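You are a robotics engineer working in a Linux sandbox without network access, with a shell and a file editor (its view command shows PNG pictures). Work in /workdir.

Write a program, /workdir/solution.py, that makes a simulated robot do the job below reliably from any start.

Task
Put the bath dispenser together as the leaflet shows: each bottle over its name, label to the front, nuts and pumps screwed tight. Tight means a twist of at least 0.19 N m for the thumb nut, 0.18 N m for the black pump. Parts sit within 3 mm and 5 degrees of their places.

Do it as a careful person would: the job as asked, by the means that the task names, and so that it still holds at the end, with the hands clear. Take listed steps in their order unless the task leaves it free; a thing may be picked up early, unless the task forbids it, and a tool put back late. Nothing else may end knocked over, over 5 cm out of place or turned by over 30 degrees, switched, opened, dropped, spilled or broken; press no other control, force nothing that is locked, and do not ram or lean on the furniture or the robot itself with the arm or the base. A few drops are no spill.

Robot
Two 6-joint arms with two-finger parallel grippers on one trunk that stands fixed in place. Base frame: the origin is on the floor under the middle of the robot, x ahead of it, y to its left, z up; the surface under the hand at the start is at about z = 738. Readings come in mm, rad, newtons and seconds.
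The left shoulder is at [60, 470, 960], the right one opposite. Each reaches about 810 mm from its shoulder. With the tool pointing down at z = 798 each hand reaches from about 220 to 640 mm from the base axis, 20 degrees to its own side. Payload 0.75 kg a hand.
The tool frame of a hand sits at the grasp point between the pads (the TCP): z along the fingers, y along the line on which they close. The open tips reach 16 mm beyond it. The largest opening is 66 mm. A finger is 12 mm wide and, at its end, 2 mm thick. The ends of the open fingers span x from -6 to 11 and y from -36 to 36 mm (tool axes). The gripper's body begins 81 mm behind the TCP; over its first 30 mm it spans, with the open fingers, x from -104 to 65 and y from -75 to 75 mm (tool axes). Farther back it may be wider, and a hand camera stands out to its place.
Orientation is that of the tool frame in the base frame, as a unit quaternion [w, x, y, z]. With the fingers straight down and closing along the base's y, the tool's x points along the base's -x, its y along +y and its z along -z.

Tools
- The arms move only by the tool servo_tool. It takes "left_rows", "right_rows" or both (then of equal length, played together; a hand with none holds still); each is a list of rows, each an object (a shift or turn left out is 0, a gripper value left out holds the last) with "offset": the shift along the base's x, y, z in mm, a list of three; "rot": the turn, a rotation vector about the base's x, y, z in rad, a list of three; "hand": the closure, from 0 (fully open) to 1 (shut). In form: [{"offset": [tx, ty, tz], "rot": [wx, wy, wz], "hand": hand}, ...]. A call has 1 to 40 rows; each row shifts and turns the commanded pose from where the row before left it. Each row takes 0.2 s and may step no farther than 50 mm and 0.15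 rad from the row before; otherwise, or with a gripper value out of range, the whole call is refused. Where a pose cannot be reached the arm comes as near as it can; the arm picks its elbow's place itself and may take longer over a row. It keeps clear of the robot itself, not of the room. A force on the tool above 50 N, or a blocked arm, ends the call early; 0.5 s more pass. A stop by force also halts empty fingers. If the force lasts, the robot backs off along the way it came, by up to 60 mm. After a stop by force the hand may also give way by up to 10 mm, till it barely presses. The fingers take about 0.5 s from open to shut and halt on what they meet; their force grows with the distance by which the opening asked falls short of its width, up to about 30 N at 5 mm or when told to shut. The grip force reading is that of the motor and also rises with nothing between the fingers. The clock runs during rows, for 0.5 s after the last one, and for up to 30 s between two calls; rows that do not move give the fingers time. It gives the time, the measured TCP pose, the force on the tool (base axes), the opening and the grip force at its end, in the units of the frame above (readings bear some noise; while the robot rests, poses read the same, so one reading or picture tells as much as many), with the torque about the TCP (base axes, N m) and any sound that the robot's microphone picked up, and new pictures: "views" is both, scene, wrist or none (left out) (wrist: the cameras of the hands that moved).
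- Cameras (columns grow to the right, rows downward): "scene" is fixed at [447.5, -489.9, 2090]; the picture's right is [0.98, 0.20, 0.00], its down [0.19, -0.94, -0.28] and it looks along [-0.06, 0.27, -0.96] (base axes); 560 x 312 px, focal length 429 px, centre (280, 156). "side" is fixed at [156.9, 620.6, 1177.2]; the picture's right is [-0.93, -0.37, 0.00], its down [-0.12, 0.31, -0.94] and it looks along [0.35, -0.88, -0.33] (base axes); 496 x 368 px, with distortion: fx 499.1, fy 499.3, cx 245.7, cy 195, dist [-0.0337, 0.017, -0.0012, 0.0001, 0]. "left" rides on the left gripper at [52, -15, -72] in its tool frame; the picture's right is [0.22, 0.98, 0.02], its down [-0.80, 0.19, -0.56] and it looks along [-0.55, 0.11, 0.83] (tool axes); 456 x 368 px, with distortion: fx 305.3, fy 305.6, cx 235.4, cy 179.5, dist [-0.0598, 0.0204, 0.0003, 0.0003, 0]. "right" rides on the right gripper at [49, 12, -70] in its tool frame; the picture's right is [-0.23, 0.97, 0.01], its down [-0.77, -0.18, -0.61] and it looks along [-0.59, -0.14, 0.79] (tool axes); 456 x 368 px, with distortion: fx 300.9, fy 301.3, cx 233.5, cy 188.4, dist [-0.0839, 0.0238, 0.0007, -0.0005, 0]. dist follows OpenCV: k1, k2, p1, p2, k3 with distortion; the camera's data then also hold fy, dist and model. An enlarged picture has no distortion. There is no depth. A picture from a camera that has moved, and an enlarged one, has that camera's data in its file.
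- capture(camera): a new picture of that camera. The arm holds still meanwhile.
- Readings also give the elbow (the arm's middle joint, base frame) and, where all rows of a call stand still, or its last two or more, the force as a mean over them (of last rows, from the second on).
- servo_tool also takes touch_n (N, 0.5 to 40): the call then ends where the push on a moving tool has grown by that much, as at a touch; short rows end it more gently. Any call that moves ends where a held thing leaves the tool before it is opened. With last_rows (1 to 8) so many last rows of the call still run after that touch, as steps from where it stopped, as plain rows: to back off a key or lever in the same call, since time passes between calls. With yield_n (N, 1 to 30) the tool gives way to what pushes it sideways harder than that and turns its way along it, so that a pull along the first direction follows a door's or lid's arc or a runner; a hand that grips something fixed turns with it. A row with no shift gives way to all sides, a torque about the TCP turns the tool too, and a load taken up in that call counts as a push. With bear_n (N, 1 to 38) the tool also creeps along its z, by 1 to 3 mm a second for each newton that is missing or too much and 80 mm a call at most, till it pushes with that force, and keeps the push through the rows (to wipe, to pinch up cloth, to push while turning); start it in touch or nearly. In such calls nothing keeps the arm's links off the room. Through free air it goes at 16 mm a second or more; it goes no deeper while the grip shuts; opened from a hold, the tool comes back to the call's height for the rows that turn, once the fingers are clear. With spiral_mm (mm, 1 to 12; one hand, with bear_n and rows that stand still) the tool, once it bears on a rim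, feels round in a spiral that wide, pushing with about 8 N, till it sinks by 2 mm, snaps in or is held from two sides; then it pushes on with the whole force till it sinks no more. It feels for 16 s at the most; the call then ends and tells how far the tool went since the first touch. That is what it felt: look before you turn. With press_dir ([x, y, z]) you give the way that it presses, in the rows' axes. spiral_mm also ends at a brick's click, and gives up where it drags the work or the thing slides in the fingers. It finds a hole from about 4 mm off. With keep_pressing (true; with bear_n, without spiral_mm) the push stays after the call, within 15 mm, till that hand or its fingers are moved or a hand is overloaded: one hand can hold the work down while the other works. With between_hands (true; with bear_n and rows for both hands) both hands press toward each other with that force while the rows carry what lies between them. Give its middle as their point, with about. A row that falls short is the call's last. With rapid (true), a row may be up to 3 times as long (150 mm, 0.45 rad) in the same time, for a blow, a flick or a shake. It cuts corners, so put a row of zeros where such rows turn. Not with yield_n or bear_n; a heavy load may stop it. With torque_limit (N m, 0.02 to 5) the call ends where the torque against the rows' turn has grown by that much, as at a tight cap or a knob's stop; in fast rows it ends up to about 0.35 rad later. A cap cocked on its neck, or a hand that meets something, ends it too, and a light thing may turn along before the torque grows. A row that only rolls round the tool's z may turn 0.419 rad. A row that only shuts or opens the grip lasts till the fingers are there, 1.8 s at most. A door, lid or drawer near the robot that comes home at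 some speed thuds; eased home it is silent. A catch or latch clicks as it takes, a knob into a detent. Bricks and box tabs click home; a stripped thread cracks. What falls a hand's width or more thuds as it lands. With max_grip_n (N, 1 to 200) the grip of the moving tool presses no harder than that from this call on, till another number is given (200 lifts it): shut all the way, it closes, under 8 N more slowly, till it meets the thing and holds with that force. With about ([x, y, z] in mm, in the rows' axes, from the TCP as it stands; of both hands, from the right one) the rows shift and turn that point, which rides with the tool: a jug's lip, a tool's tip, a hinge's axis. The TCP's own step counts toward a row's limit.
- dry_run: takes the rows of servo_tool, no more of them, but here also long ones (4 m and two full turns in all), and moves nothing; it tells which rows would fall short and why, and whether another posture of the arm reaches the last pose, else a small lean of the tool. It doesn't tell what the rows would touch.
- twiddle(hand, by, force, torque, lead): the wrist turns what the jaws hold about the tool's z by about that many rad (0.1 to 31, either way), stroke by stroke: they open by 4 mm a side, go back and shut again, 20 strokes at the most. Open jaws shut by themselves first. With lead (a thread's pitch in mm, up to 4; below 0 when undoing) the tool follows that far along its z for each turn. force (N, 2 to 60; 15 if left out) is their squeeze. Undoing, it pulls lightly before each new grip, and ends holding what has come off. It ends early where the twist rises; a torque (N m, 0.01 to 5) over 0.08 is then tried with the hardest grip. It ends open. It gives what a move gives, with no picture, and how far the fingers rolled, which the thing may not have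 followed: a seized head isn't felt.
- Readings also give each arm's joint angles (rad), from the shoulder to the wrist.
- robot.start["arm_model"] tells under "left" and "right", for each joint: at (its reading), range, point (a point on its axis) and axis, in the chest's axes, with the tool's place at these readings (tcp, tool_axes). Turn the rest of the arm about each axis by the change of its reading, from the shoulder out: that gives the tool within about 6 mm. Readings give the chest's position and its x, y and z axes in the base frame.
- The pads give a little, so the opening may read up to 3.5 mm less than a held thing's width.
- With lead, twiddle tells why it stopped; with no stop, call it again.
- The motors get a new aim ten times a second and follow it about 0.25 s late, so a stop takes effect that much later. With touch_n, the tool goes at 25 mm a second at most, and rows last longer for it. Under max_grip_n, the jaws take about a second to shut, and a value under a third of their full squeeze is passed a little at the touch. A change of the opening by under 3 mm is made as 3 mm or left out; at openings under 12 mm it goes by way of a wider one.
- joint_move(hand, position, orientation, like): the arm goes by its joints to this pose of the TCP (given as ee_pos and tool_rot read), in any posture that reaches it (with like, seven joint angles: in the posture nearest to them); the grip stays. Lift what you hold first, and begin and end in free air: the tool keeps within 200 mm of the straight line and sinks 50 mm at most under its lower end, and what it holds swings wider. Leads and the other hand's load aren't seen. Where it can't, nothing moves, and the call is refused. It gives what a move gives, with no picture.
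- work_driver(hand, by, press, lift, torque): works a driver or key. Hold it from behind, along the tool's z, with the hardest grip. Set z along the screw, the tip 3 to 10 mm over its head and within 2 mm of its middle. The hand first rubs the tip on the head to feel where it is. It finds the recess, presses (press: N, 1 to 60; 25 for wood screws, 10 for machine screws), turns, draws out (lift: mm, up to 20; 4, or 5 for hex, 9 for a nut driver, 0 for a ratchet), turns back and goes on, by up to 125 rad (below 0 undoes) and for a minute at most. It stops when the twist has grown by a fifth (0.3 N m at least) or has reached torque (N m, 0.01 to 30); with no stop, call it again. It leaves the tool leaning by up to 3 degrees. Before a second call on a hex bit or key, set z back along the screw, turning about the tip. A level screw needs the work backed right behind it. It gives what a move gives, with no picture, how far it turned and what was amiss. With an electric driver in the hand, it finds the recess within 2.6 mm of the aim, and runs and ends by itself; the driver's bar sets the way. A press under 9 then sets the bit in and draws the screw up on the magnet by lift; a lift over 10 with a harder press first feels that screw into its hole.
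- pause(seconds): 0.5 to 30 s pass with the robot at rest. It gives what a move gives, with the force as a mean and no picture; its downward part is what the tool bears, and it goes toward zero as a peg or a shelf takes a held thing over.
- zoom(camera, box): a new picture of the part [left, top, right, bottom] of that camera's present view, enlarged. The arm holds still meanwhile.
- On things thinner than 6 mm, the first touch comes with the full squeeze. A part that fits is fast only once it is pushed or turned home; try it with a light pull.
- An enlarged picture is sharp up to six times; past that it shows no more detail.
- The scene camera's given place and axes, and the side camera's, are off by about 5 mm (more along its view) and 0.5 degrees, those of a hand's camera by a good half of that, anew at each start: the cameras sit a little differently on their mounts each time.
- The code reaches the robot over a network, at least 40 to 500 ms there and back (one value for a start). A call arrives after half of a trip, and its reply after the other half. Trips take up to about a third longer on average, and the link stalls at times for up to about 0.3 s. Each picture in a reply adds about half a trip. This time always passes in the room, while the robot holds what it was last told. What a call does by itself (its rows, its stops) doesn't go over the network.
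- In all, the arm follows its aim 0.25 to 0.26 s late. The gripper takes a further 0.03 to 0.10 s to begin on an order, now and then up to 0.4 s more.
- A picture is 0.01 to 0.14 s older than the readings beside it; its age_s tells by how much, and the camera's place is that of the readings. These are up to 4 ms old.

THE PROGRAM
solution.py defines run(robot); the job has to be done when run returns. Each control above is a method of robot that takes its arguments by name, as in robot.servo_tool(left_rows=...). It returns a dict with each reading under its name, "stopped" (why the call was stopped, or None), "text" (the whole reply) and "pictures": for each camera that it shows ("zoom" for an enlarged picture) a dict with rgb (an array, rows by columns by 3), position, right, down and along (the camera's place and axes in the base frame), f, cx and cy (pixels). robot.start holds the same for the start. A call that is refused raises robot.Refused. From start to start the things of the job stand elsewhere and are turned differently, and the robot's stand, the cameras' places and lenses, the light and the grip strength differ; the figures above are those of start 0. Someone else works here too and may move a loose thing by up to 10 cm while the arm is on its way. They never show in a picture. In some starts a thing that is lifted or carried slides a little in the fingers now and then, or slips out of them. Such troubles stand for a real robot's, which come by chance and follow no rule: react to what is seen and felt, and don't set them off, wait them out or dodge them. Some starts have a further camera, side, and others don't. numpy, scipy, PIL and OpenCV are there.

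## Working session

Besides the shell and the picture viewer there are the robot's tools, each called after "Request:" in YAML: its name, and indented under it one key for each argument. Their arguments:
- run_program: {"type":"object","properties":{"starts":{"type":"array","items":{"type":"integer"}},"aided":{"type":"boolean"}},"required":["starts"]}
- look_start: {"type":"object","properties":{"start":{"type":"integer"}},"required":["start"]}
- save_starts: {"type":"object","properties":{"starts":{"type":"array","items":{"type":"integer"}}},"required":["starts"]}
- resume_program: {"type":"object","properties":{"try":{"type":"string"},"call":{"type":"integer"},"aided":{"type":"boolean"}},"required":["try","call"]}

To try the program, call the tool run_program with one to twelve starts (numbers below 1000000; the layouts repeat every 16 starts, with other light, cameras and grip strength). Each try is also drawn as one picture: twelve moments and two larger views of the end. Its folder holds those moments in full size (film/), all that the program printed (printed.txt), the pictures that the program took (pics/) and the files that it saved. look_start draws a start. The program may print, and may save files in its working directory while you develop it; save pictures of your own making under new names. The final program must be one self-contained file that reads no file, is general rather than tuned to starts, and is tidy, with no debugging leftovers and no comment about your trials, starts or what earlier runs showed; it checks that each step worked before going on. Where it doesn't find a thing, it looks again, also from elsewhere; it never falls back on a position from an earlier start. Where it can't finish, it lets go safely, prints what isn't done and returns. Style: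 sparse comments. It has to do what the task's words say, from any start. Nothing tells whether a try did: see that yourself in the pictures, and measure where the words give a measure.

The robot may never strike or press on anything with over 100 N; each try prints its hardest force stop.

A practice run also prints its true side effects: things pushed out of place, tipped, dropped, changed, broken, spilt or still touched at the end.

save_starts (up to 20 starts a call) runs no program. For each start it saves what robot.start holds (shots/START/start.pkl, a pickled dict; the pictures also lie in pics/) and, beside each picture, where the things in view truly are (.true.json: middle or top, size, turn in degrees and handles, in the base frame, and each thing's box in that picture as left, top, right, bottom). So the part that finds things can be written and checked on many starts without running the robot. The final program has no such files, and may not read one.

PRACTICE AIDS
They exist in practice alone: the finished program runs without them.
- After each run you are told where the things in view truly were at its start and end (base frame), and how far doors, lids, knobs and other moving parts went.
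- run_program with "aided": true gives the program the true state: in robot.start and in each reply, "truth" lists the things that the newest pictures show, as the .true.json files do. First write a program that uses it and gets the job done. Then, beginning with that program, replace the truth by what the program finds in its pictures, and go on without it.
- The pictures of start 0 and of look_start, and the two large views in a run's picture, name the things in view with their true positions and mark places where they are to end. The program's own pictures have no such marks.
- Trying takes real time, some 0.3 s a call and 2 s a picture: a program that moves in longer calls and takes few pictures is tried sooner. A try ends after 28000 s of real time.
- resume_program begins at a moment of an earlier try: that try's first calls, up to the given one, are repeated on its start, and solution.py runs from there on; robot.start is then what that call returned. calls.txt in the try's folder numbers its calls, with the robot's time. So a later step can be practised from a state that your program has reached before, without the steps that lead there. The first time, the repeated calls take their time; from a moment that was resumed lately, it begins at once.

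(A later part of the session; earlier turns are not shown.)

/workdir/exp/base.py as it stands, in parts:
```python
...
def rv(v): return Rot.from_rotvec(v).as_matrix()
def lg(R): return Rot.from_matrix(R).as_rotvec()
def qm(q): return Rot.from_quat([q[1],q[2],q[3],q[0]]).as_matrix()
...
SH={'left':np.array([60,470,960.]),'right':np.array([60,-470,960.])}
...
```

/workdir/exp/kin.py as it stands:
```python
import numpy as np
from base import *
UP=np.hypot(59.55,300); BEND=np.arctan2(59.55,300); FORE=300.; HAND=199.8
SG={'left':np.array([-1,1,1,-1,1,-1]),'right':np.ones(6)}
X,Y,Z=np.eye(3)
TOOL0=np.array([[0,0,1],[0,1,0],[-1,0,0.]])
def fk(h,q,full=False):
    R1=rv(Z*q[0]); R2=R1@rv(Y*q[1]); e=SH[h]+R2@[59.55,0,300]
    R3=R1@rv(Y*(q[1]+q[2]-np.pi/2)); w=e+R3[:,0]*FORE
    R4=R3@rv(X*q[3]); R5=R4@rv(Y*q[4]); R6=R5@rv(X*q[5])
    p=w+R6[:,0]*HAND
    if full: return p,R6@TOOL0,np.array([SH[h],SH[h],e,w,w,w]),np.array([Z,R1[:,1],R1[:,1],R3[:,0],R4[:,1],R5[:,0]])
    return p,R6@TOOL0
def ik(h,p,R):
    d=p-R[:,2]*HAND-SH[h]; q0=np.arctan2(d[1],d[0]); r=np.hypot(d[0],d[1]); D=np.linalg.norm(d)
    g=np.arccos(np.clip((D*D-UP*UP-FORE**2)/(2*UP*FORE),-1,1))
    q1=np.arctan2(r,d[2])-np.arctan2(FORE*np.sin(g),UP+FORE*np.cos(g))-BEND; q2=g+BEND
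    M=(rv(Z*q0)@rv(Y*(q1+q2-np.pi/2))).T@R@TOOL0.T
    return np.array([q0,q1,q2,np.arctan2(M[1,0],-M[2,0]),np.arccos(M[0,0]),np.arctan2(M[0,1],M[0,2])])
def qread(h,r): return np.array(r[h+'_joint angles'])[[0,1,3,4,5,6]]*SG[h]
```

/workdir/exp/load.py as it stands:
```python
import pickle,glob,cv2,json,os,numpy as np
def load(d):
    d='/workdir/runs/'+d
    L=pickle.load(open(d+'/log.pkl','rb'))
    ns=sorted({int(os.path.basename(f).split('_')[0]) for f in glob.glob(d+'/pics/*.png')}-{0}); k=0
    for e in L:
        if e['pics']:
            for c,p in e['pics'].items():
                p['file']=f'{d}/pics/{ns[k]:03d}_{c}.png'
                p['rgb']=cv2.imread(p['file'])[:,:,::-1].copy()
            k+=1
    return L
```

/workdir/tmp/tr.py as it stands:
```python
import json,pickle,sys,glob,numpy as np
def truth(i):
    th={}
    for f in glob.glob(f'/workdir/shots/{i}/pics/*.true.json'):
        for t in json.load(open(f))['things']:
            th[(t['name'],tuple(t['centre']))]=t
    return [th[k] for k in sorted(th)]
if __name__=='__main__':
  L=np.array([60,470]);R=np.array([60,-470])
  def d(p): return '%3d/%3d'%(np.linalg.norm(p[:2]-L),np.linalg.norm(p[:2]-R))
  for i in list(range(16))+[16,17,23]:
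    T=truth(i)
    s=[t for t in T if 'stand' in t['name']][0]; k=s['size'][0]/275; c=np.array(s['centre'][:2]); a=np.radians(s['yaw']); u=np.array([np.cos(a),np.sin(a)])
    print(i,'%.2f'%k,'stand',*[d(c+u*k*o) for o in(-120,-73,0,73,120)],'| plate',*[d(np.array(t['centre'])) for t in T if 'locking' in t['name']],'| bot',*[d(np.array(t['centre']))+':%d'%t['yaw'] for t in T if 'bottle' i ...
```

View /workdir/tmp/m.png

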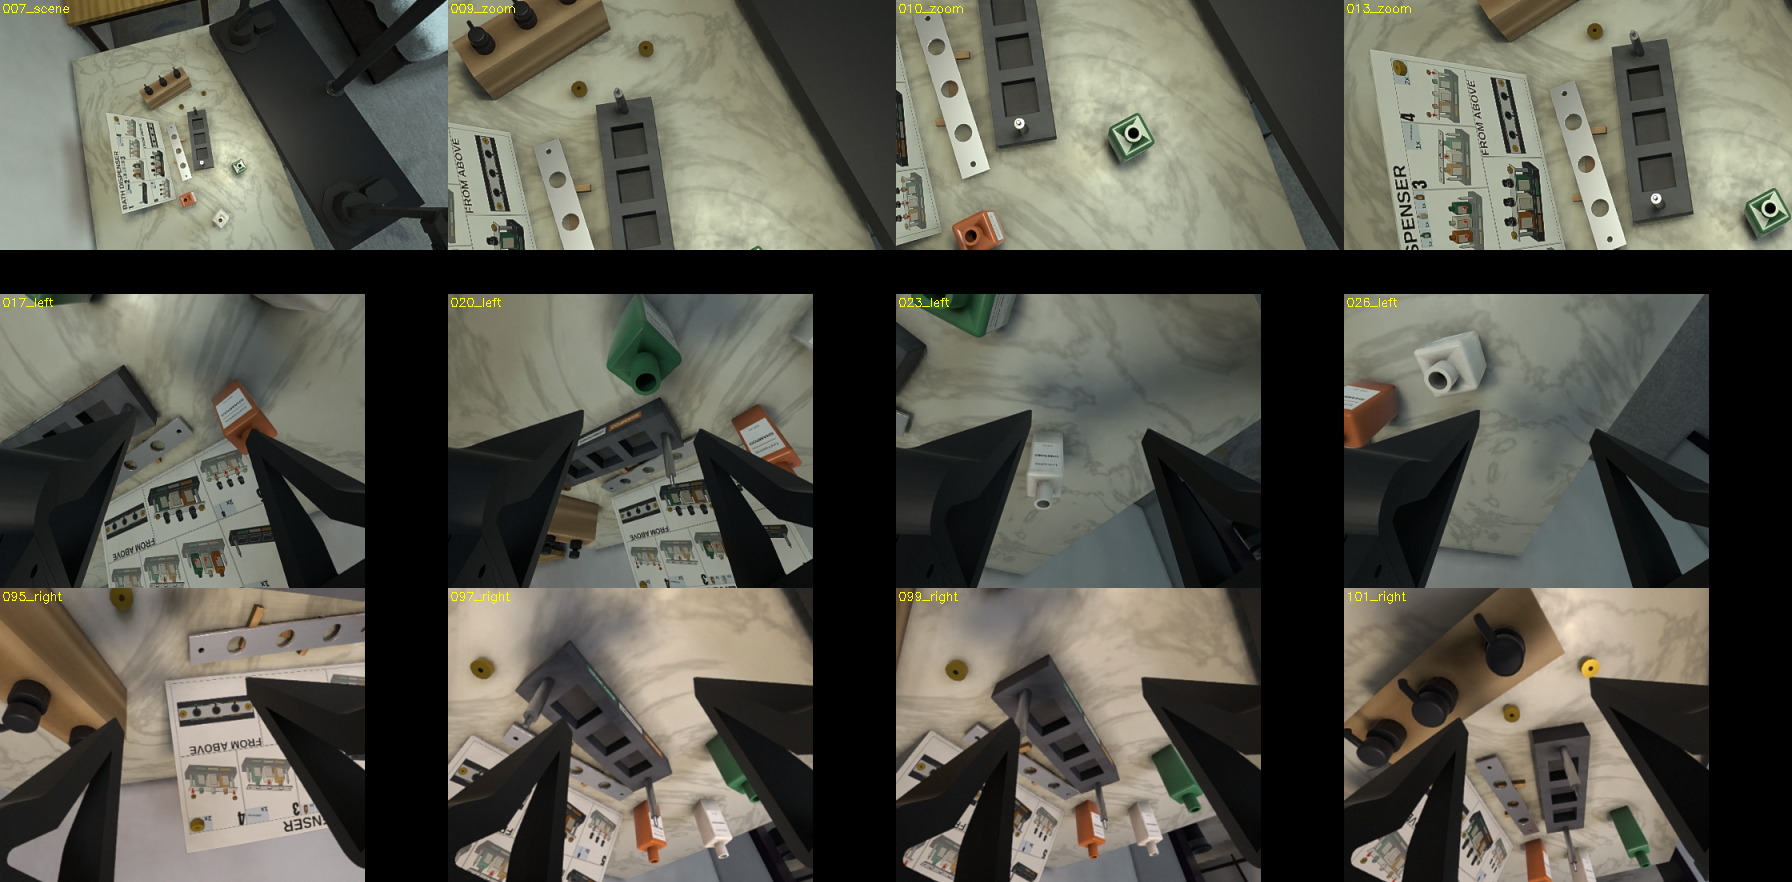

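```bash
cd /workdir; cat > exp/gps.py <<'E'
import cv2,sys
sys.path.insert(0,'/workdir/tmp')
from kin import *
from load import load
from tr import truth
class Cam:
    def __init__(s,p):
        s.p=np.array(p['position'],float); R=np.array([p['right'],p['down'],p['along']]).T
        U,_,V=np.linalg.svd(R); s.R=U@V
        s.f=p['f']; s.fy=p.get('fy',s.f); s.cx=p['cx']; s.cy=p['cy']; s.dist=p.get('dist'); s.rgb=p['rgb']; s.p0=s.p.copy(); s.R0=s.R.copy()
    def px(s,X,p=None,R=None):
        c=(X-(s.p if p is None else p))@(s.R if R is None else R); z=np.maximum(c[...,2],1e-3); x=c[...,0]/z; y=c[...,1]/z
        if s.dist is not None:
            k1,k2,p1,p2,k3=s.dist; r=np.minimum(x*x+y*y,2); g=1+r*(k1+r*(k2+r*k3))
            x,y=x*g+2*p1*x*y+p2*(r+2*x*x),y*g+p1*(r+2*y*y)+2*p2*x*y
        return np.stack([s.cx-.5+s.f*x,s.cy-.5+s.fy*y],-1)
X0,Y0,NX,NY=150,-700,800,1350
def grid(z):
    g=np.empty((NY,NX,3),np.float32); g[...,0]=X0+np.arange(NX); g[...,1]=(Y0+np.arange(NY))[:,None]; g[...,2]=z; return g
def rect(c,G,img,mask=None):
    uv=c.px(G).astype(np.float32)
    m=np.ones(img.shape[:2],np.float32) if mask is None else mask.astype(np.float32)
    return cv2.remap(img,uv[...,0],uv[...,1],cv2.INTER_LINEAR),cv2.remap(m,uv[...,0],uv[...,1],cv2.INTER_LINEAR)>0.99
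def band(g,m):
    m=m.astype(np.float32); bl=lambda a,s:cv2.GaussianBlur(a,(0,0),s)
    d=bl(g*m,1.0)/(bl(m,1.0)+1e-6)-bl(g*m,4)/(bl(m,4)+1e-6); d*=m
    return d/np.sqrt(bl(d*d,4)+0.01**2)
def gray(c): return np.log(c.rgb.astype(np.float32).mean(2)+8)
def match(A,Am,M,Mm,h,s,step):
    out=[]
    I=cv2.boxFilter((Am&Mm).astype(np.float32),-1,(2*h+1,2*h+1))
    for y in range(h+s,A.shape[0]-h-s-1,step):
        for x in range(h+s,A.shape[1]-h-s-1,step):
            if I[y,x]<0.8: continue
            r=cv2.matchTemplate(M[y-h-s:y+h+s+1,x-h-s:x+h+s+1],A[y-h:y+h+1,x-h:x+h+1],cv2.TM_CCORR_NORMED)
            _,v,_,(i,j)=cv2.minMaxLoc(r)
            if v<0.4 or not(0<i<2*s and 0<j<2*s): continue
            gx=(r[j,i+1]-r[j,i-1])/2; gy=(r[j+1,i]-r[j-1,i])/2
            H=-np.array([[r[j,i+1]+r[j,i-1]-2*v,(r[j+1,i+1]+r[j-1,i-1]-r[j+1,i-1]-r[j-1,i+1])/4],[0,r[j+1,i]+r[j-1,i]-2*v]]);H[1,0]=H[0,1]
            if np.linalg.det(H)<=1e-6: continue
            d=np.linalg.solve(H,[gx,gy])
            if np.abs(d).max()>1.2: continue
            out.append([x,y,x+i-s+d[0],y+j-s+d[1],v])
    return np.array(out).reshape(-1,5)
def locate(c,M,Mm,z,G,plan=((20,55,16),(14,6,12),(12,3,10))):
    g=gray(c); lum=c.rgb.mean(2); mask=cv2.erode((cv2.GaussianBlur(lum,(0,0),1)>0.5*np.percentile(lum,80)).astype(np.uint8),np.ones((7,7)))
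    for h,s,step in plan:
        x0,x1=[int(np.clip(c.p[0]+k-X0,0,NX)) for k in(-450,450)];y0,y1=[int(np.clip(c.p[1]+k-Y0,0,NY)) for k in(-450,450)]
        sl=np.s_[y0:y1,x0:x1]
        A,Am=rect(c,G[sl],g,mask)
        m=match(band(A,Am),Am,M[sl],Mm[sl],h,s,step)
        if len(m)<10: return None
        P=lambda a:np.c_[a+[X0+x0,Y0+y0],np.full(len(a),z)]
        ray=(P(m[:,:2])-c.p)@c.R; ray=ray[:,:2]/ray[:,2:]; W=P(m[:,2:4])
        Hh,inl=cv2.findHomography(m[:,:2],m[:,2:4],cv2.RANSAC,{55:2.5,6:1.0,3:0.7}[s],maxIters=20000)
        if Hh is None: return None
        inl=inl[:,0]>0
        if inl.sum()<10: return None
        r,t=cv2.solvePnPRefineLM(W[inl],ray[inl],np.eye(3),None,lg(c.R.T).reshape(3,1),(-c.R.T@c.p).reshape(3,1))
        c.R=rv(r[:,0]).T; c.p=-c.R@t[:,0]
    q=(W[inl]-c.p)@c.R; e=(q[:,:2]/q[:,2:]-ray[inl])*q[:,2:]
    return len(m),int(inl.sum()),float(e.std())
if __name__=='__main__':
    st=int(sys.argv[1]); L=load(f'005_start{st}')
    z=np.mean([t['foot_top_z'][0] for t in truth(st) if 'bottle' in t['name']]); G=grid(z)
    S=np.zeros((NY,NX),np.float32);N=S.copy()
    for e in L:
        if e['tag']=='tile':
            c=Cam(e['pics']['zoom']); A,m=rect(c,G,gray(c)); S+=band(A,m); N+=m
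    M=S/np.maximum(N,1); Mm=N>0
    cv2.imwrite(f'/workdir/tmp/map{st}.png',np.clip(128+M.T*70,0,255))
    out=[]
    for e in L:
        if e['tag'] in('cal','hyst'):
            h=list(e['pics'])[0]; c=Cam(e['pics'][h]); t=time.time(); k=locate(c,M,Mm,z,G)
            if k is None: print(h,'fail'); continue
            p=np.array(e['r'][h+'_ee_pos']); dR=c.R@c.R0.T; pt=c.p+dR@(p-c.p0)
            out.append(dict(h=h,tag=e['tag'],k=k,r=e['r'],cmd=e['cmd'][h],cp=c.p,cR=c.R,cp0=c.p0,cR0=c.R0))
            print(h[0],e['tag'],k[:2],'%.2f'%k[2],pt-p,np.degrees(lg(dR)),np.degrees(qm(e['r'][h+'_tool_rot']).T@lg(dR)),qread(h,e['r']))
    pickle.dump(out,open(f'/workdir/tmp/gps{st}.pkl','wb'))
E
cd exp; time python3 gps.py 0 | tail -42
```

```text
r cal (317, 230) 0.20 [ 7.86 -9.6  -0.81] [-0.89 -1.35  1.06] [ 0.58 -1.35 -1.26] [ 0.56  0.27  1.55 -0.17  1.09  0.61]
r cal (535, 342) 0.24 [  6.5  -11.03  -2.83] [-0.72 -1.23  0.95] [-0.16 -1.43 -0.93] [ 0.84  0.45  1.24 -0.02  1.45  1.47]
r cal (484, 294) 0.24 [ 7.28 -7.86 -3.58] [-0.34 -1.62  1.02] [ 1.46 -0.72 -1.07] [ 0.82  0.2   1.63  0.01  1.29 -0.09]
r cal (446, 269) 0.24 [ 7.79 -7.95 -2.92] [-0.38 -1.57  1.03] [ 1.44 -0.46 -1.19] [ 0.69  0.06  1.84  0.05  1.16 -0.37]
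r cal (467, 333) 0.19 [ 6.62 -6.66 -3.86] [-0.06 -1.76  0.88] [ 1.4  -0.23 -1.36] [ 0.96  0.13  1.78  0.17  0.96 -0.52]
r cal (377, 225) 0.26 [ 6.98 -7.76 -2.51] [-0.55 -1.24  1.02] [ 1.32  0.31 -1.03] [ 0.23  0.14  1.72  0.02  1.29 -1.15]
r cal (628, 431) 0.23 [ 4.42 -5.33 -4.3 ] [-0.   -1.69  0.53] [ 1.29  0.47 -1.12] [ 0.96  0.64  1.04  0.34  1.23 -0.96]
r cal (330, 235) 0.21 [ 8.02 -9.74 -0.24] [-0.92 -1.27  1.16] [ 0.48 -1.26 -1.41] [ 0.5   0.11  1.84 -0.22  0.88  0.59]
r cal (326, 239) 0.22 [ 8.38 -9.77 -1.63] [-0.64 -1.29  0.92] [ 1.23 -0.76 -0.93] [ 0.28  0.57  1.07  0.01  1.51 -0.28]
r cal (394, 248) 0.24 [  7.1  -13.37  -1.97] [-0.75 -1.1   1.11] [ 0.12 -1.35 -1.09] [ 0.33  0.31  1.53 -0.02  1.31  0.84]
r cal (328, 206) 0.22 [ 7.13 -6.36 -2.48] [-0.46 -1.65  0.66] [ 1.55 -0.12 -0.97] [ 0.56  0.73  0.84  0.13  1.43 -0.66]
r cal (530, 328) 0.24 [  6.38 -10.83  -3.6 ] [-0.62 -1.37  0.94] [-0.09 -1.53 -0.91] [ 0.98  0.6   1.04 -0.02  1.52  1.45]
r cal (497, 325) 0.21 [ 7.36 -6.99 -3.5 ] [-0.17 -1.68  1.03] [ 1.56 -0.53 -1.09] [ 0.9   0.34  1.5   0.02  1.27 -0.26]
r cal (271, 138) 0.23 [ 8.21 -8.08 -1.37] [-0.72 -1.51  1.08] [ 1.1  -0.51 -1.58] [ 0.57  0.13  1.85  0.13  0.81 -0.31]
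r cal (121, 82) 0.24 [ 8.89 -8.26  0.6 ] [-0.66 -1.18  1.15] [ 0.33 -1.07 -1.38] [ 0.83  0.76  0.83 -0.27  1.24  0.72]
r cal (417, 282) 0.21 [ 6.29 -6.1  -1.03] [-0.47 -1.87  0.97] [ 0.81 -1.17 -1.62] [ 0.97  0.53  1.26 -0.21  0.84  0.39]
r cal (367, 284) 0.21 [ 7.86 -9.96 -2.32] [-0.94 -1.28  1.01] [ 1.22 -1.03 -1.  ] [0.33 0.22 1.64 0.01 1.29 0.1 ]
r cal (321, 214) 0.23 [ 6.45 -8.74 -0.44] [-0.68 -1.48  1.3 ] [ 0.08 -1.42 -1.52] [ 0.98  0.36  1.51 -0.47  0.99  1.09]
r cal (321, 208) 0.25 [ 7.06 -7.74 -2.43] [-0.41 -1.69  0.93] [ 1.39 -0.55 -1.28] [ 0.69  0.21  1.67  0.1   1.06 -0.35]
r cal (312, 204) 0.25 [ 7.13 -8.54 -2.01] [-0.59 -1.3   1.02] [ 1.32  0.12 -1.15] [ 0.23  0.18  1.72  0.09  1.21 -1.  ]
r cal (360, 245) 0.23 [  7.77 -10.88  -2.36] [-0.82 -1.34  0.96] [ 1.1  -1.11 -0.98] [0.24 0.48 1.24 0.01 1.42 0.01]
r cal (323, 162) 0.26 [  4.85 -11.74  -2.83] [-0.68 -1.09  1.04] [-0.71 -1.11 -1.01] [ 0.85  0.23  1.6  -0.02  1.34  1.98]
r cal (220, 107) 0.46 [ 6.64 -9.43 -2.42] [-0.7  -1.52  0.8 ] [ 0.66 -1.55 -0.79] [ 0.85  0.67  0.93 -0.01  1.55  0.87]
r cal (333, 265) 0.20 [ 8.72 -9.48  0.62] [-0.82 -1.07  1.13] [ 0.49 -1.05 -1.32] [ 0.62  0.38  1.42 -0.2   1.1   0.65]
r cal (322, 189) 0.27 [ 7.65 -9.62 -3.98] [-0.38 -1.63  1.08] [ 0.94 -1.39 -1.08] [ 0.93  0.38  1.39 -0.01  1.37  0.56]
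r cal (464, 255) 0.27 [ 7.82 -8.79 -2.81] [-0.42 -1.48  1.08] [ 1.45 -0.52 -1.09] [ 0.59  0.05  1.82  0.01  1.29 -0.35]
r cal (583, 353) 0.25 [  6.42 -10.59  -3.24] [-0.59 -1.4   0.93] [ 0.05 -1.53 -0.92] [ 0.95  0.51  1.16 -0.02  1.48  1.31]
r cal (233, 84) 0.39 [  4.42 -11.88  -3.82] [-0.89 -1.13  1.18] [-0.67 -1.32 -1.13] [ 0.76  0.18  1.69 -0.02  1.3   1.89]
r cal (586, 418) 0.20 [ 4.65 -5.56 -4.13] [-0.05 -1.68  0.43] [ 1.19  0.53 -1.14] [ 0.96  0.55  1.17  0.44  1.15 -1.02]
r cal (195, 139) 0.24 [  4.44 -12.68  -2.34] [-0.93 -1.01  1.1 ] [-0.62 -1.24 -1.08] [ 0.37  0.36  1.43 -0.02  1.35  1.57]
r hyst (141, 91) 0.25 [  8.03 -10.16  -2.41] [-0.63 -1.27  0.97] [ 0.64 -1.29 -0.93] [ 0.79  0.72  0.87 -0.01  1.58  0.79]
r hyst (148, 85) 0.24 [ 8.13 -8.81 -3.17] [-0.92 -1.37  0.85] [ 0.91 -1.38 -0.85] [ 0.79  0.69  0.89 -0.01  1.57  0.79]
r hyst (140, 91) 0.24 [ 6.91 -8.7  -3.89] [-0.79 -1.64  0.81] [ 0.79 -1.66 -0.77] [ 0.79  0.72  0.86 -0.01  1.58  0.79]
r hyst (158, 95) 0.27 [ 6.58 -8.61 -4.09] [-0.79 -1.73  0.73] [ 0.8  -1.73 -0.73] [ 0.79  0.69  0.89 -0.01  1.57  0.79]
r hyst (144, 78) 0.29 [ 7.48 -6.65 -4.52] [-1.17 -1.59  0.62] [ 1.17 -1.59 -0.61] [ 0.79  0.7   0.87 -0.01  1.58  0.79]
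r hyst (151, 69) 0.21 [ 8.25 -6.51 -3.53] [-1.24 -1.38  0.74] [ 1.24 -1.39 -0.73] [ 0.79  0.7   0.87 -0.01  1.57  0.79]
r hyst (157, 105) 0.26 [ 7.52 -9.01 -3.49] [-0.77 -1.58  0.81] [ 0.76 -1.58 -0.81] [ 0.79  0.69  0.88 -0.01  1.57  0.79]
r hyst (131, 75) 0.31 [ 8.32 -9.7  -2.69] [-0.74 -1.26  0.97] [ 0.75 -1.28 -0.92] [ 0.79  0.72  0.86 -0.01  1.58  0.79]
r hyst (142, 96) 0.32 [ 8.03 -9.77 -2.75] [-0.65 -1.29  0.94] [ 0.67 -1.31 -0.89] [ 0.79  0.73  0.85 -0.01  1.59  0.78]
r hyst (164, 84) 0.22 [ 4.59 -8.75 -5.9 ] [-0.67 -2.3   0.6 ] [ 0.65 -2.31 -0.58] [ 0.79  0.69  0.87 -0.01  1.58  0.79]
r hyst (159, 100) 0.23 [ 7.67 -8.84 -3.36] [-0.79 -1.45  0.8 ] [ 0.79 -1.45 -0.8 ] [ 0.79  0.69  0.87 -0.01  1.58  0.78]
r hyst (156, 83) 0.27 [ 8.21 -8.06 -2.67] [-0.99 -1.22  0.75] [ 0.97 -1.23 -0.75] [ 0.79  0.69  0.87 -0.01  1.58  0.79][ WARN:0@1.032] global loadsave.cpp:1063 imwrite_ Unsupported depth image for selected encoder is fallbacked to CV_8U.

real	0m34.468s
user	0m33.487s
sys	0m1.781s
```

View /workdir/tmp/map0.png

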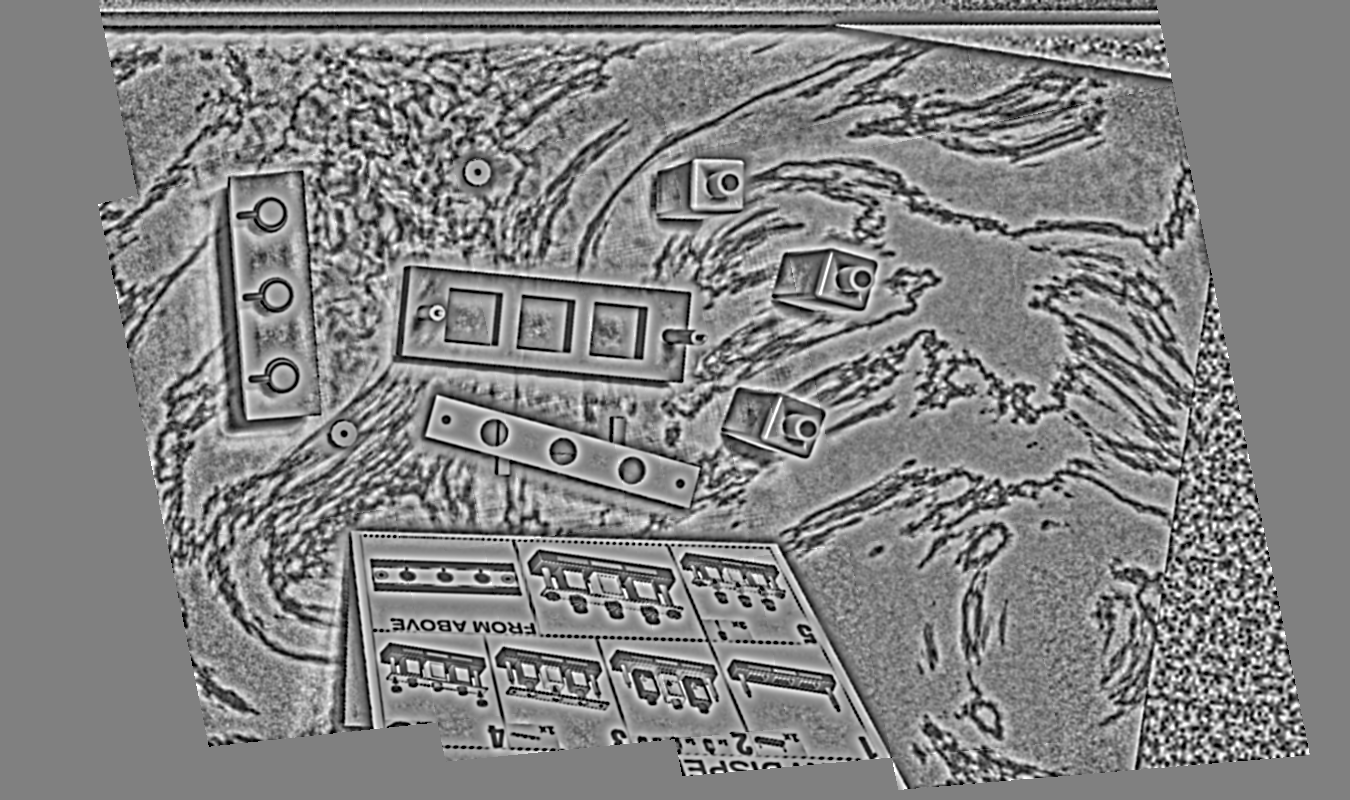

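```bash
cd /workdir/exp; sed -i 's/    return len(m),int(inl.sum()),float(e.std())/    c.obs=(ray[inl],W[inl])\n    return len(m),int(inl.sum()),float(e.std())/; s/cp0=c.p0,cR0=c.R0))/cp0=c.p0,cR0=c.R0,obs=c.obs,z=z,sc=(sc.p,sc.R)))/; s/c=Cam(e\[.pics.\]\[.zoom.\]);/sc=c=Cam(e["pics"]["zoom"]);/' gps.py; export OMP_NUM_THREADS=1; (python3 gps.py 0 >../tmp/g0.txt; python3 gps.py 1 >../tmp/g1.txt) 2>/dev/null & (python3 gps.py 2 >../tmp/g2.txt; python3 gps.py 3 >../tmp/g3.txt) 2>/dev/null; wait; grep -c fail ../tmp/g?.txt
cat > ba.py <<'E'
from gps import *
from scipy.optimize import least_squares
def grav(h,q):
    p,R,P,A=fk(h,q,True)
    cs=[(0.8,(P[1]+P[2])/2+0*p,1),(0.75,(P[2]+P[3])/2,2),(0.9,P[3]+R[:,2]*100-R[:,0]*10,5)]
    t=np.zeros(6)
    for m,c,n in cs:
        for j in range(n+1): t[j]+=np.cross(c-P[j],[0,0,-9.81*m])@A[j]/1000
    return t
def feats(o):
    h=o['h']; q=qread(h,o['r']); p,R,P,A=fk(h,q,True); c=o['cp0']
    tw=lambda a,pt: np.r_[np.cross(a,c-pt),a]
    J=[tw(A[j],P[j]) for j in range(6)]; g=grav(h,q)
    F={}
    F['off']=([j*1 for j in J],0.03)
    F['flex']=([J[j]*g[j] for j in(1,2,3,4)],0.01)
    F['camp']=([np.r_[R[:,i],0,0,0] for i in range(3)],2.5)
    F['camr']=([np.r_[0,0,0,R[:,i]] for i in range(3)],0.005)
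    F['toolr']=([tw(R[:,i],p) for i in range(3)],0.04)
    F['worldr']=([tw(a,p) for a in np.eye(3)],0.04)
    F['basep']=([np.r_[a,0,0,0] for a in np.eye(3)],3)
    F['baser']=([tw(a,SH[h]) for a in np.eye(3)[:2]],0.01)
    F['gain']=([J[j]*q[j] for j in range(6)],0.01)
    F['sin']=([J[j]*f(q[j]) for j in range(6) for f in(np.sin,np.cos)],0.01)
    F['len']=([np.r_[(b-a)/np.linalg.norm(b-a),0,0,0] for a,b in((P[1],P[2]),(P[2],P[3]))],2)
    F['bl']=([J[j]*np.tanh(g[j]/0.05) for j in(3,4,5)],0.01)
    dq=q-ik(h,*o['cmd']); 
    Jt=np.array([np.r_[np.cross(A[j],p-P[j])/1000,A[j]] for j in range(6)]); tau=Jt@np.r_[o['r'][h+'_mean force'],o['r'][h+'_ft_torque']]
    F['fr']=([J[j]*tau[j] for j in range(6)],0.01)
    return F,p
def fit(st,use,verbose=False):
    O=[o for o in pickle.load(open(f'/workdir/tmp/gps{st}.pkl','rb')) if o['k'][1]>60 and o['k'][2]<0.4]
    Fs=[feats(o) for o in O]; A=[np.array([v*F[k][1] for k in use for v in F[k][0]]).T for F,_ in Fs]; n=A[0].shape[1]
    sp,sR=O[0]['sc']; z0=O[0]['z']
    N=7+2*n; x=np.zeros(N); SL=np.array([.5]*3+[0.002]*3); sl=np.zeros((len(O),6))
    def res(o,g,tw):
        ray,W=o['obs']; d=(W-sp)@rv(g[3:6]*0.007).T; s=sp+g[:3]*5; W=s+d*((z0+g[6]*8-s[2])/d[:,2:])
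        q=(W-o['cp0']-tw[:3])@(rv(tw[3:])@o['cR0']); return ((q[:,:2]/q[:,2:]-ray)*q[:,2:]).ravel()
    for it in range(5):
        H=np.eye(N); b=-x.copy(); K=[]; rs=[]
        for i,o in enumerate(O):
            idx=np.r_[0:7,7+n*(o['h']=='right')+np.arange(n)]; tw=A[i]@x[idx[7:]]+sl[i]*SL
            r=res(o,x[:7],tw); rs.append(r); w=1/0.6/np.sqrt(1+(r/0.4)**2*(it>1))
            Jg=np.array([res(o,x[:7]+e*1e-3,tw)-r for e in np.eye(7)]).T/1e-3; Jt=np.array([res(o,x[:7],tw+e*1e-5)-r for e in np.eye(6)]).T/1e-5
            Ja=np.c_[Jg,Jt@A[i]]*w[:,None]; Js=Jt*SL*w[:,None]; r=r*w
            C=np.linalg.inv(Js.T@Js+np.eye(6)); B=Ja.T@Js; bs=-Js.T@r-sl[i]
            H[np.ix_(idx,idx)]+=Ja.T@Ja-B@C@B.T; b[idx]+=-Ja.T@r-B@C@bs; K.append((idx,C,B,bs))
        dx=np.linalg.solve(H,b); x+=dx
        for i,(idx,C,B,bs) in enumerate(K): sl[i]+=C@(bs-B.T@dx[idx])
    S=sl*SL; S[:,:3]+=np.cross(S[:,3:],np.array([p-o['cp0'] for (F,p),o in zip(Fs,O)])); S[:,3:]*=57.3
    print(st,len(O),use,'res %.3f'%np.concatenate(rs).std(),'slack',S.std(0),'cost %.0f %.0f'%((sl**2).sum(),(x**2).sum()))
    if verbose:
        print(' scene',x[:7])
        for a in (0,1):
            k=7+a*n
            for u in use:
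                m=len(Fs[0][0][u][0]); sg=Fs[0][0][u][1]; print('  ',a,u,x[k:k+m]*sg*(1000 if sg<1 else 1)); k+=m
    return O,S
if __name__=='__main__':
    for st in range(4):
        B=['off','camp','camr']
        fit(st,B); B=B+['flex']; fit(st,B,True)
        if st<2:
          for u in ['toolr','worldr','basep','baser','gain','sin','len','bl','fr']: fit(st,B+[u])
E
python3 ba.py
```

```text
../tmp/g0.txt:0
../tmp/g1.txt:0
../tmp/g2.txt:0
../tmp/g3.txt:0
0 83 ['off', 'camp', 'camr'] res 0.212 slack [0.2  0.29 0.46 0.12 0.04 0.05] cost 218 13
0 83 ['off', 'camp', 'camr', 'flex'] res 0.212 slack [0.2  0.26 0.44 0.12 0.04 0.05] cost 204 14
 scene [ 0.74  1.28 -0.63  0.15  0.82 -0.81 -0.08]
   0 off [  6.09  -0.53   1.66 -29.61 -27.87  28.01]
   0 camp [-1.47 -0.34 -1.5 ]
   0 camr [3.23 3.57 0.95]
   0 flex [ 0.24 -0.    7.51  0.41]
   1 off [  1.46  -1.46  -2.47 -19.13 -15.34  -6.4 ]
   1 camp [-2.11 -1.13  2.35]
   1 camr [ 4.95 -5.66 -0.04]
   1 flex [0.23 2.32 2.86 0.74]
0 83 ['off', 'camp', 'camr', 'flex', 'toolr'] res 0.212 slack [0.2  0.26 0.44 0.12 0.04 0.05] cost 204 10
0 83 ['off', 'camp', 'camr', 'flex', 'worldr'] res 0.212 slack [0.19 0.17 0.45 0.04 0.03 0.03] cost 108 16
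0 83 ['off', 'camp', 'camr', 'flex', 'basep'] res 0.212 slack [0.2  0.28 0.44 0.12 0.04 0.05] cost 208 13
0 83 ['off', 'camp', 'camr', 'flex', 'baser'] res 0.212 slack [0.18 0.17 0.17 0.03 0.02 0.03] cost 47 16
0 83 ['off', 'camp', 'camr', 'flex', 'gain'] res 0.212 slack [0.19 0.26 0.44 0.12 0.04 0.05] cost 204 15
0 83 ['off', 'camp', 'camr', 'flex', 'sin'] res 0.212 slack [0.19 0.25 0.44 0.12 0.04 0.05] cost 200 16
0 83 ['off', 'camp', 'camr', 'flex', 'len'] res 0.212 slack [0.2  0.26 0.44 0.12 0.04 0.04] cost 203 15
0 83 ['off', 'camp', 'camr', 'flex', 'bl'] res 0.212 slack [0.2  0.27 0.44 0.12 0.04 0.04] cost 203 14
0 83 ['off', 'camp', 'camr', 'flex', 'fr'] res 0.212 slack [0.19 0.26 0.44 0.12 0.04 0.05] cost 201 14
1 79 ['off', 'camp', 'camr'] res 0.238 slack [0.28 0.22 0.29 0.06 0.04 0.04] cost 107 32
1 79 ['off', 'camp', 'camr', 'flex'] res 0.238 slack [0.26 0.2  0.26 0.06 0.04 0.04] cost 96 34
 scene [-0.52  0.73 -0.38 -1.06  0.43  1.34 -0.39]
   0 off [-3.24  4.7  21.38 29.94 16.62 13.52]
   0 camp [ 4.83 -3.55 -8.41]
   0 camr [6.13 0.86 0.8 ]
   0 flex [-0.12 -4.25  2.07  4.58]
   1 off [ 17.31   0.71  12.69 -25.03 -20.42 -29.77]
   1 camp [ 3.66 -0.81 -3.92]
   1 camr [ 3.65  2.76 -0.57]
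   1 flex [-0.23 -1.6  -0.57  1.99]
1 79 ['off', 'camp', 'camr', 'flex', 'toolr'] res 0.238 slack [0.26 0.2  0.26 0.06 0.04 0.04] cost 96 31
1 79 ['off', 'camp', 'camr', 'flex', 'worldr'] res 0.238 slack [0.27 0.18 0.25 0.03 0.03 0.04] cost 78 34
1 79 ['off', 'camp', 'camr', 'flex', 'basep'] res 0.237 slack [0.2  0.18 0.26 0.06 0.04 0.04] cost 82 36
1 79 ['off', 'camp', 'camr', 'flex', 'baser'] res 0.238 slack [0.26 0.18 0.2  0.03 0.04 0.04] cost 75 34
1 79 ['off', 'camp', 'camr', 'flex', 'gain'] res 0.238 slack [0.21 0.19 0.25 0.06 0.04 0.04] cost 89 37
1 79 ['off', 'camp', 'camr', 'flex', 'sin'] res 0.238 slack [0.2  0.18 0.25 0.06 0.04 0.04] cost 87 38
1 79 ['off', 'camp', 'camr', 'flex', 'len'] res 0.238 slack [0.2  0.17 0.25 0.06 0.03 0.03] cost 79 34
1 79 ['off', 'camp', 'camr', 'flex', 'bl'] res 0.238 slack [0.26 0.19 0.26 0.06 0.04 0.04] cost 95 33
1 79 ['off', 'camp', 'camr', 'flex', 'fr'] res 0.238 slack [0.25 0.2  0.25 0.06 0.04 0.04] cost 93 33
2 81 ['off', 'camp', 'camr'] res 0.228 slack [0.26 0.19 0.51 0.07 0.04 0.04] cost 165 19
2 81 ['off', 'camp', 'camr', 'flex'] res 0.228 slack [0.26 0.19 0.49 0.07 0.04 0.03] cost 155 20
 scene [ 0.02 -1.3  -0.65  0.94 -0.74 -1.87 -0.19]
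   0 off [-23.29   3.76  -2.56  39.96 -17.44 -18.08]
   0 camp [-1.97 -0.33  2.6 ]
   0 camr [ 3.17 -3.8  -0.24]
   0 flex [ 0.4  -0.13  4.31  0.6 ]
   1 off [-11.02   2.31  -6.36   4.65  23.11  -1.47]
   1 camp [1.51 1.73 5.12]
   1 camr [ 4.62  0.55 -0.28]
   1 flex [-0.11  3.09  1.77 -0.58]
3 84 ['off', 'camp', 'camr'] res 0.235 slack [0.23 0.23 0.33 0.08 0.09 0.04] cost 171 41
3 84 ['off', 'camp', 'camr', 'flex'] res 0.235 slack [0.23 0.23 0.31 0.08 0.09 0.04] cost 167 41
 scene [ 1.87  0.15  0.16 -0.95 -0.55 -2.89  0.23]
   0 off [-41.21   3.29  -6.8   91.86 -26.4   41.07]
   0 camp [ 0.36  1.01 -2.81]
   0 camr [-3.02  3.44  0.82]
   0 flex [ 0.08 -0.76 -2.45 -0.35]
   1 off [-39.67  -6.71   6.53  87.08  25.66   7.52]
   1 camp [ 1.41  1.32 -0.54]
   1 camr [-0.54 -0.43  0.08]
   1 flex [-0.17 -0.88  1.82 -1.15]
```

```bash
cd /workdir/exp; cat > a2.py <<'E'
from ba import *
for st in range(4):
    B=['off','camp','camr','baser']
    fit(st,B); 
    for u in ['flex','basep','len','sin','bl','fr']: fit(st,B+[u])
    O,S=fit(st,B+['flex','basep','len'],True)
    if st in(1,):
        for o,s in zip(O,S):
            if np.abs(s[:3]).max()>0.45: print(o['h'],o['tag'],o['k'][:2],s)
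E
python3 a2.py | sed "s/'off', 'camp', 'camr', 'baser'//"
```

```text
0 83 [] res 0.212 slack [0.18 0.18 0.18 0.03 0.03 0.03] cost 49 16
0 83 [, 'flex'] res 0.212 slack [0.18 0.17 0.17 0.03 0.02 0.03] cost 47 16
0 83 [, 'basep'] res 0.212 slack [0.18 0.18 0.18 0.03 0.03 0.03] cost 49 15
0 83 [, 'len'] res 0.212 slack [0.18 0.16 0.17 0.03 0.02 0.03] cost 46 17
0 83 [, 'sin'] res 0.211 slack [0.18 0.16 0.17 0.03 0.02 0.04] cost 50 17
0 83 [, 'bl'] res 0.212 slack [0.18 0.18 0.17 0.03 0.03 0.03] cost 48 16
0 83 [, 'fr'] res 0.212 slack [0.18 0.17 0.15 0.03 0.03 0.03] cost 45 16
0 83 [, 'flex', 'basep', 'len'] res 0.208 slack [0.17 0.16 0.17 0.03 0.03 0.03] cost 45 83
 scene [-0.6   2.57 -3.71  0.15  0.81 -0.81  0.99]
   0 off [  7.35  11.53  -2.29 -34.78 -26.99  29.75]
   0 camp [-2.41 -0.12 -4.31]
   0 camr [2.95 5.11 1.01]
   0 baser [ -2.62 -12.76]
   0 flex [-0.08  1.04  0.54 -1.44]
   0 basep [  0.8  -10.38   2.96]
   0 len [-5.19 -5.64]
   1 off [  0.4    1.47   6.56 -14.51 -13.22  -8.13]
   1 camp [-3.05 -1.38 -0.89]
   1 camr [ 4.04 -3.88 -0.05]
   1 baser [ 0.29 -8.7 ]
   1 flex [ 0.34  0.02 -1.17 -2.76]
   1 basep [0.28 5.76 2.61]
   1 len [-5.34 -4.64]
1 79 [] res 0.238 slack [0.29 0.21 0.24 0.03 0.03 0.04] cost 85 33
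1 79 [, 'flex'] res 0.238 slack [0.26 0.18 0.2  0.03 0.04 0.04] cost 75 34
1 79 [, 'basep'] res 0.237 slack [0.2  0.18 0.23 0.03 0.03 0.03] cost 61 35
1 79 [, 'len'] res 0.238 slack [0.2  0.16 0.22 0.03 0.03 0.03] cost 59 34
1 79 [, 'sin'] res 0.237 slack [0.22 0.18 0.23 0.03 0.03 0.04] cost 71 36
1 79 [, 'bl'] res 0.238 slack [0.28 0.21 0.24 0.04 0.03 0.04] cost 84 33
1 79 [, 'fr'] res 0.238 slack [0.27 0.21 0.22 0.04 0.03 0.04] cost 80 33
1 79 [, 'flex', 'basep', 'len'] res 0.232 slack [0.19 0.17 0.2  0.03 0.03 0.03] cost 54 127
 scene [-1.87 -0.37 -3.27 -1.04  0.43  0.89  0.82]
   0 off [-4.91 -3.65 18.31 28.93 20.38 15.02]
   0 camp [  3.56  -2.99 -11.18]
   0 camr [6.64 1.09 0.77]
   0 baser [ 1.43 -0.55]
   0 flex [ 0.25 -2.98  1.29  1.79]
   0 basep [  3.15 -11.04   2.35]
   0 len [-6.33 -5.71]
   1 off [ 12.68 -11.65   2.53 -27.3  -17.52 -30.87]
   1 camp [ 2.42 -1.13 -7.16]
   1 camr [ 3.22  2.07 -0.6 ]
   1 baser [-2.14  6.32]
   1 flex [ 0.08  1.68  0.5  -0.67]
   1 basep [ 0.22 11.71  2.61]
   1 len [-6.33 -6.27]
left cal (554, 372) [-0.69  0.15  0.11 -0.02  0.02  0.05]
left cal (598, 453) [ 0.24  0.02  0.58  0.02  0.   -0.  ]
right cal (539, 339) [ 0.32 -0.34  0.49  0.01 -0.02  0.01]
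right cal (228, 82) [-0.46  0.42 -0.32  0.03  0.04 -0.11]
right cal (790, 601) [ 0.17  0.11 -0.45 -0.01  0.02  0.01]
2 81 [] res 0.228 slack [0.23 0.16 0.15 0.03 0.03 0.02] cost 50 19
2 81 [, 'flex'] res 0.228 slack [0.23 0.16 0.15 0.03 0.03 0.02] cost 50 19
2 81 [, 'basep'] res 0.228 slack [0.2  0.18 0.16 0.03 0.03 0.03] cost 50 16
2 81 [, 'len'] res 0.228 slack [0.22 0.16 0.15 0.03 0.03 0.02] cost 49 19
2 81 [, 'sin'] res 0.227 slack [0.21 0.16 0.16 0.03 0.03 0.04] cost 54 18
2 81 [, 'bl'] res 0.228 slack [0.23 0.16 0.15 0.03 0.03 0.02] cost 50 19
2 81 [, 'fr'] res 0.228 slack [0.22 0.16 0.15 0.03 0.03 0.02] cost 48 19
2 81 [, 'flex', 'basep', 'len'] res 0.223 slack [0.19 0.16 0.15 0.03 0.03 0.02] cost 45 98
 scene [-2.67  0.06 -3.24  0.95 -0.76 -1.09  1.06]
   0 off [-15.71   5.49 -12.57  34.67 -13.2  -15.44]
   0 camp [-2.94  0.14 -1.21]
   0 camr [ 3.64 -2.56 -0.24]
   0 baser [ 2.27 -7.13]
   0 flex [ 0.1   2.68 -1.02 -4.73]
   0 basep [ -0.16 -10.61   1.52]
   0 len [-6.02 -6.34]
   1 off [-6.57  5.36 -2.94  8.44 25.36 -2.9 ]
   1 camp [0.48 1.26 1.72]
   1 camr [ 3.88  1.7  -0.26]
   1 baser [-0.3  -6.78]
   1 flex [-0.22  2.26 -0.98 -3.68]
   1 basep [ 4.96 10.5   3.12]
   1 len [-6.26 -6.48]
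3 84 [] res 0.235 slack [0.21 0.23 0.21 0.04 0.03 0.04] cost 78 42
3 84 [, 'flex'] res 0.235 slack [0.21 0.23 0.21 0.04 0.03 0.04] cost 78 42
3 84 [, 'basep'] res 0.235 slack [0.19 0.25 0.21 0.04 0.04 0.04] cost 82 37
3 84 [, 'len'] res 0.235 slack [0.2  0.22 0.21 0.04 0.03 0.04] cost 77 42
3 84 [, 'sin'] res 0.234 slack [0.23 0.21 0.21 0.04 0.04 0.04] cost 81 43
3 84 [, 'bl'] res 0.235 slack [0.21 0.22 0.21 0.04 0.03 0.04] cost 78 42
3 84 [, 'fr'] res 0.235 slack [0.21 0.22 0.21 0.04 0.03 0.04] cost 77 42
3 84 [, 'flex', 'basep', 'len'] res 0.229 slack [0.19 0.22 0.21 0.04 0.03 0.04] cost 73 156
 scene [-0.05 -0.61 -4.38 -0.93 -0.52 -1.66  1.29]
   0 off [-31.67  -9.25  -7.8   92.02 -25.73  41.85]
   0 camp [-0.94  1.4  -5.82]
   0 camr [-2.44  2.95  0.91]
   0 baser [6.63 8.04]
   0 flex [ 0.19 -0.02  1.12 -0.34]
   0 basep [ -3.71 -11.86   3.61]
   0 len [-8.25 -7.33]
   1 off [-30.77  -3.72   6.26  84.42  25.76   8.23]
   1 camp [ 0.13  0.66 -3.63]
   1 camr [-0.09  0.32  0.13]
   1 baser [ 8.21 -5.49]
   1 flex [ 0.38 -0.3   0.89 -0.79]
   1 basep [ 3.79 12.95  2.83]
   1 len [-7.8  -6.87]
```

```bash
cd /workdir/exp; cat > a3.py <<'E'
from ba import *
for st in range(4):
  L=pickle.load(open(f'/workdir/runs/005_start{st}/log.pkl','rb'))
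  for h in SH:
    D=[];prev=None
    for e in L:
        if e['name']=='servo_tool' and h+'_rows' in e['args']:
            if e['tag'] in('cal','hyst','small'):
                p,R=e['cmd'][h]; row=e['args'][h+'_rows'][0]
                c=ik(h,p,R); c0=ik(h,p-row['offset'],rv(-np.array(row['rot']))@R); r=e['r']; q=qread(h,r)
                p,R,P,A=fk(h,q,True); Jv=np.array([np.cross(A[j],p-P[j])/1000 for j in range(6)])
                D.append((q-c,c-c0,grav(h,q),Jv@r[h+'_mean force'],A@r[h+'_ft_torque'],e['tag']=='cal'))
    E,V,G,TF,TT,cal=map(np.array,zip(*D))
    o=[]
    for j in range(6):
        m=cal&(np.abs(V[:,j])>0.01); A=np.c_[np.ones(len(E)),G[:,j],-np.sign(V[:,j])][m]; x=np.linalg.lstsq(A,E[m,j],rcond=1e-3)[0]
        o.append('%s %.1f'%(np.round(x*1000,1),1000*(A@x-E[m,j]).std()))
    print(st,h[0],' | '.join(o))
    if h=='right' and st<2:
      for j in range(6):
        A=np.c_[np.ones(len(E)),G[:,j],TF[:,j],TT[:,j]]; x=np.linalg.lstsq(A,E[:,j],rcond=1e-4)[0]; print('    ',j,x*1000,'%.1f'%(1000*(A@x-E[:,j]).std()), 'G',G[:,j].mean().round(2),'TF sd',TF[:,j].std().round(2),'TT sd',TT[:,j].std().round(2))
E
python3 a3.py
```

```text
0 l [ 4.9  0.  -0.3] 5.3 | [-18.6   2.6  13.9] 10.1 | [156.6 -39.4  11.5] 16.7 | [-15.7 -38.6  10.7] 10.4 | [-0.5 71.2  3.3] 16.9 | [ 7.3 -0.   0.6] 8.7
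0 r [ 1.3  0.  -0.9] 6.2 | [-7.6  2.3 12.5] 4.8 | [-83.9  24.7   6. ] 6.8 | [  4.9 -53.8   3.4] 6.2 | [ -0.9 -22.8   4.1] 9.2 | [-0.6 -0.  -5. ] 7.3
     0 [ 1.78 -0.    3.49  6.65] 3.8 G 0.0 TF sd 0.26 TT sd 0.03
     1 [ 5.13  0.51  1.94 36.4 ] 10.1 G 8.32 TF sd 1.77 TT sd 0.29
     2 [-112.83   33.51    0.66  -10.8 ] 5.5 G 3.8 TF sd 4.09 TT sd 0.29
     3 [ -2.76 -74.67  12.69   7.23] 4.5 G 0.06 TF sd 0.08 TT sd 0.07
     4 [-17.16  22.47  -0.14   8.42] 7.0 G 0.07 TF sd 3.22 TT sd 0.29
     5 [   -0.39 -3401.42    -0.      49.16] 3.7 G -0.0 TF sd 0.0 TT sd 0.03
1 l [ 3.   0.  -0.2] 8.2 | [-34.3   4.8  13.8] 10.0 | [-20.    5.    5.5] 16.8 | [-14.7 -48.1  11.7] 11.2 | [10.6 46.4  2.5] 16.2 | [ 4.5 -0.  -0.9] 11.5
1 r [-0.1  0.  -2.1] 7.0 | [-3.5  1.5 12.3] 8.3 | [-44.7  14.6   6.9] 11.6 | [  9.1 -43.8   2.6] 6.7 | [ -1.5 -16.3   2.9] 12.0 | [-2.2 -0.  -4. ] 9.0
     0 [0.43 0.   0.29 1.07] 3.5 G 0.0 TF sd 0.23 TT sd 0.03
     1 [16.08 -1.21  2.35 42.97] 11.4 G 8.31 TF sd 1.67 TT sd 0.27
     2 [-72.92  24.25   1.29  -9.27] 8.2 G 3.81 TF sd 3.94 TT sd 0.27
     3 [  0.61 -66.95   9.87  16.88] 4.7 G 0.06 TF sd 0.07 TT sd 0.05
     4 [-22.32  41.9   -0.95   4.15] 8.8 G 0.07 TF sd 3.14 TT sd 0.27
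     5 [    0.42 -2456.92    -0.      48.75] 5.1 G -0.0 TF sd 0.0 TT sd 0.03
2 l [0.8 0.  0.5] 5.7 | [-24.6   4.2  12.1] 7.6 | [ 83.5 -22.5   7.1] 13.1 | [-11.6 -45.4  10.2] 8.1 | [ 5.7 31.9  2.2] 11.3 | [ 3.4 -0.  -0.1] 7.6
2 r [-0.4  0.  -1.8] 7.1 | [-0.7  1.2 13.3] 7.2 | [-69.1  19.9   9.4] 10.9 | [ 11.5 -53.1   3.7] 8.1 | [  1.4 -16.    4.6] 13.8 | [-3.1 -0.  -5.9] 8.5
3 l [-2.9  0.   0.9] 3.8 | [-3.3  2.3 12.6] 10.2 | [-323.    85.8    3.7] 14.2 | [  8.7 -29.7   1.8] 4.2 | [ 19.9 -97.4   3.8] 12.0 | [  -3.9 -793.4    1.6] 5.6
3 r [ 0.6  0.  -2.6] 6.0 | [ 2.7  0.8 11.9] 6.4 | [-120.    34.3    8.2] 9.9 | [  7.9 -41.6   3. ] 6.3 | [ -0.4 -18.4   4.5] 12.2 | [-1.4 -0.  -3.4] 7.8
```

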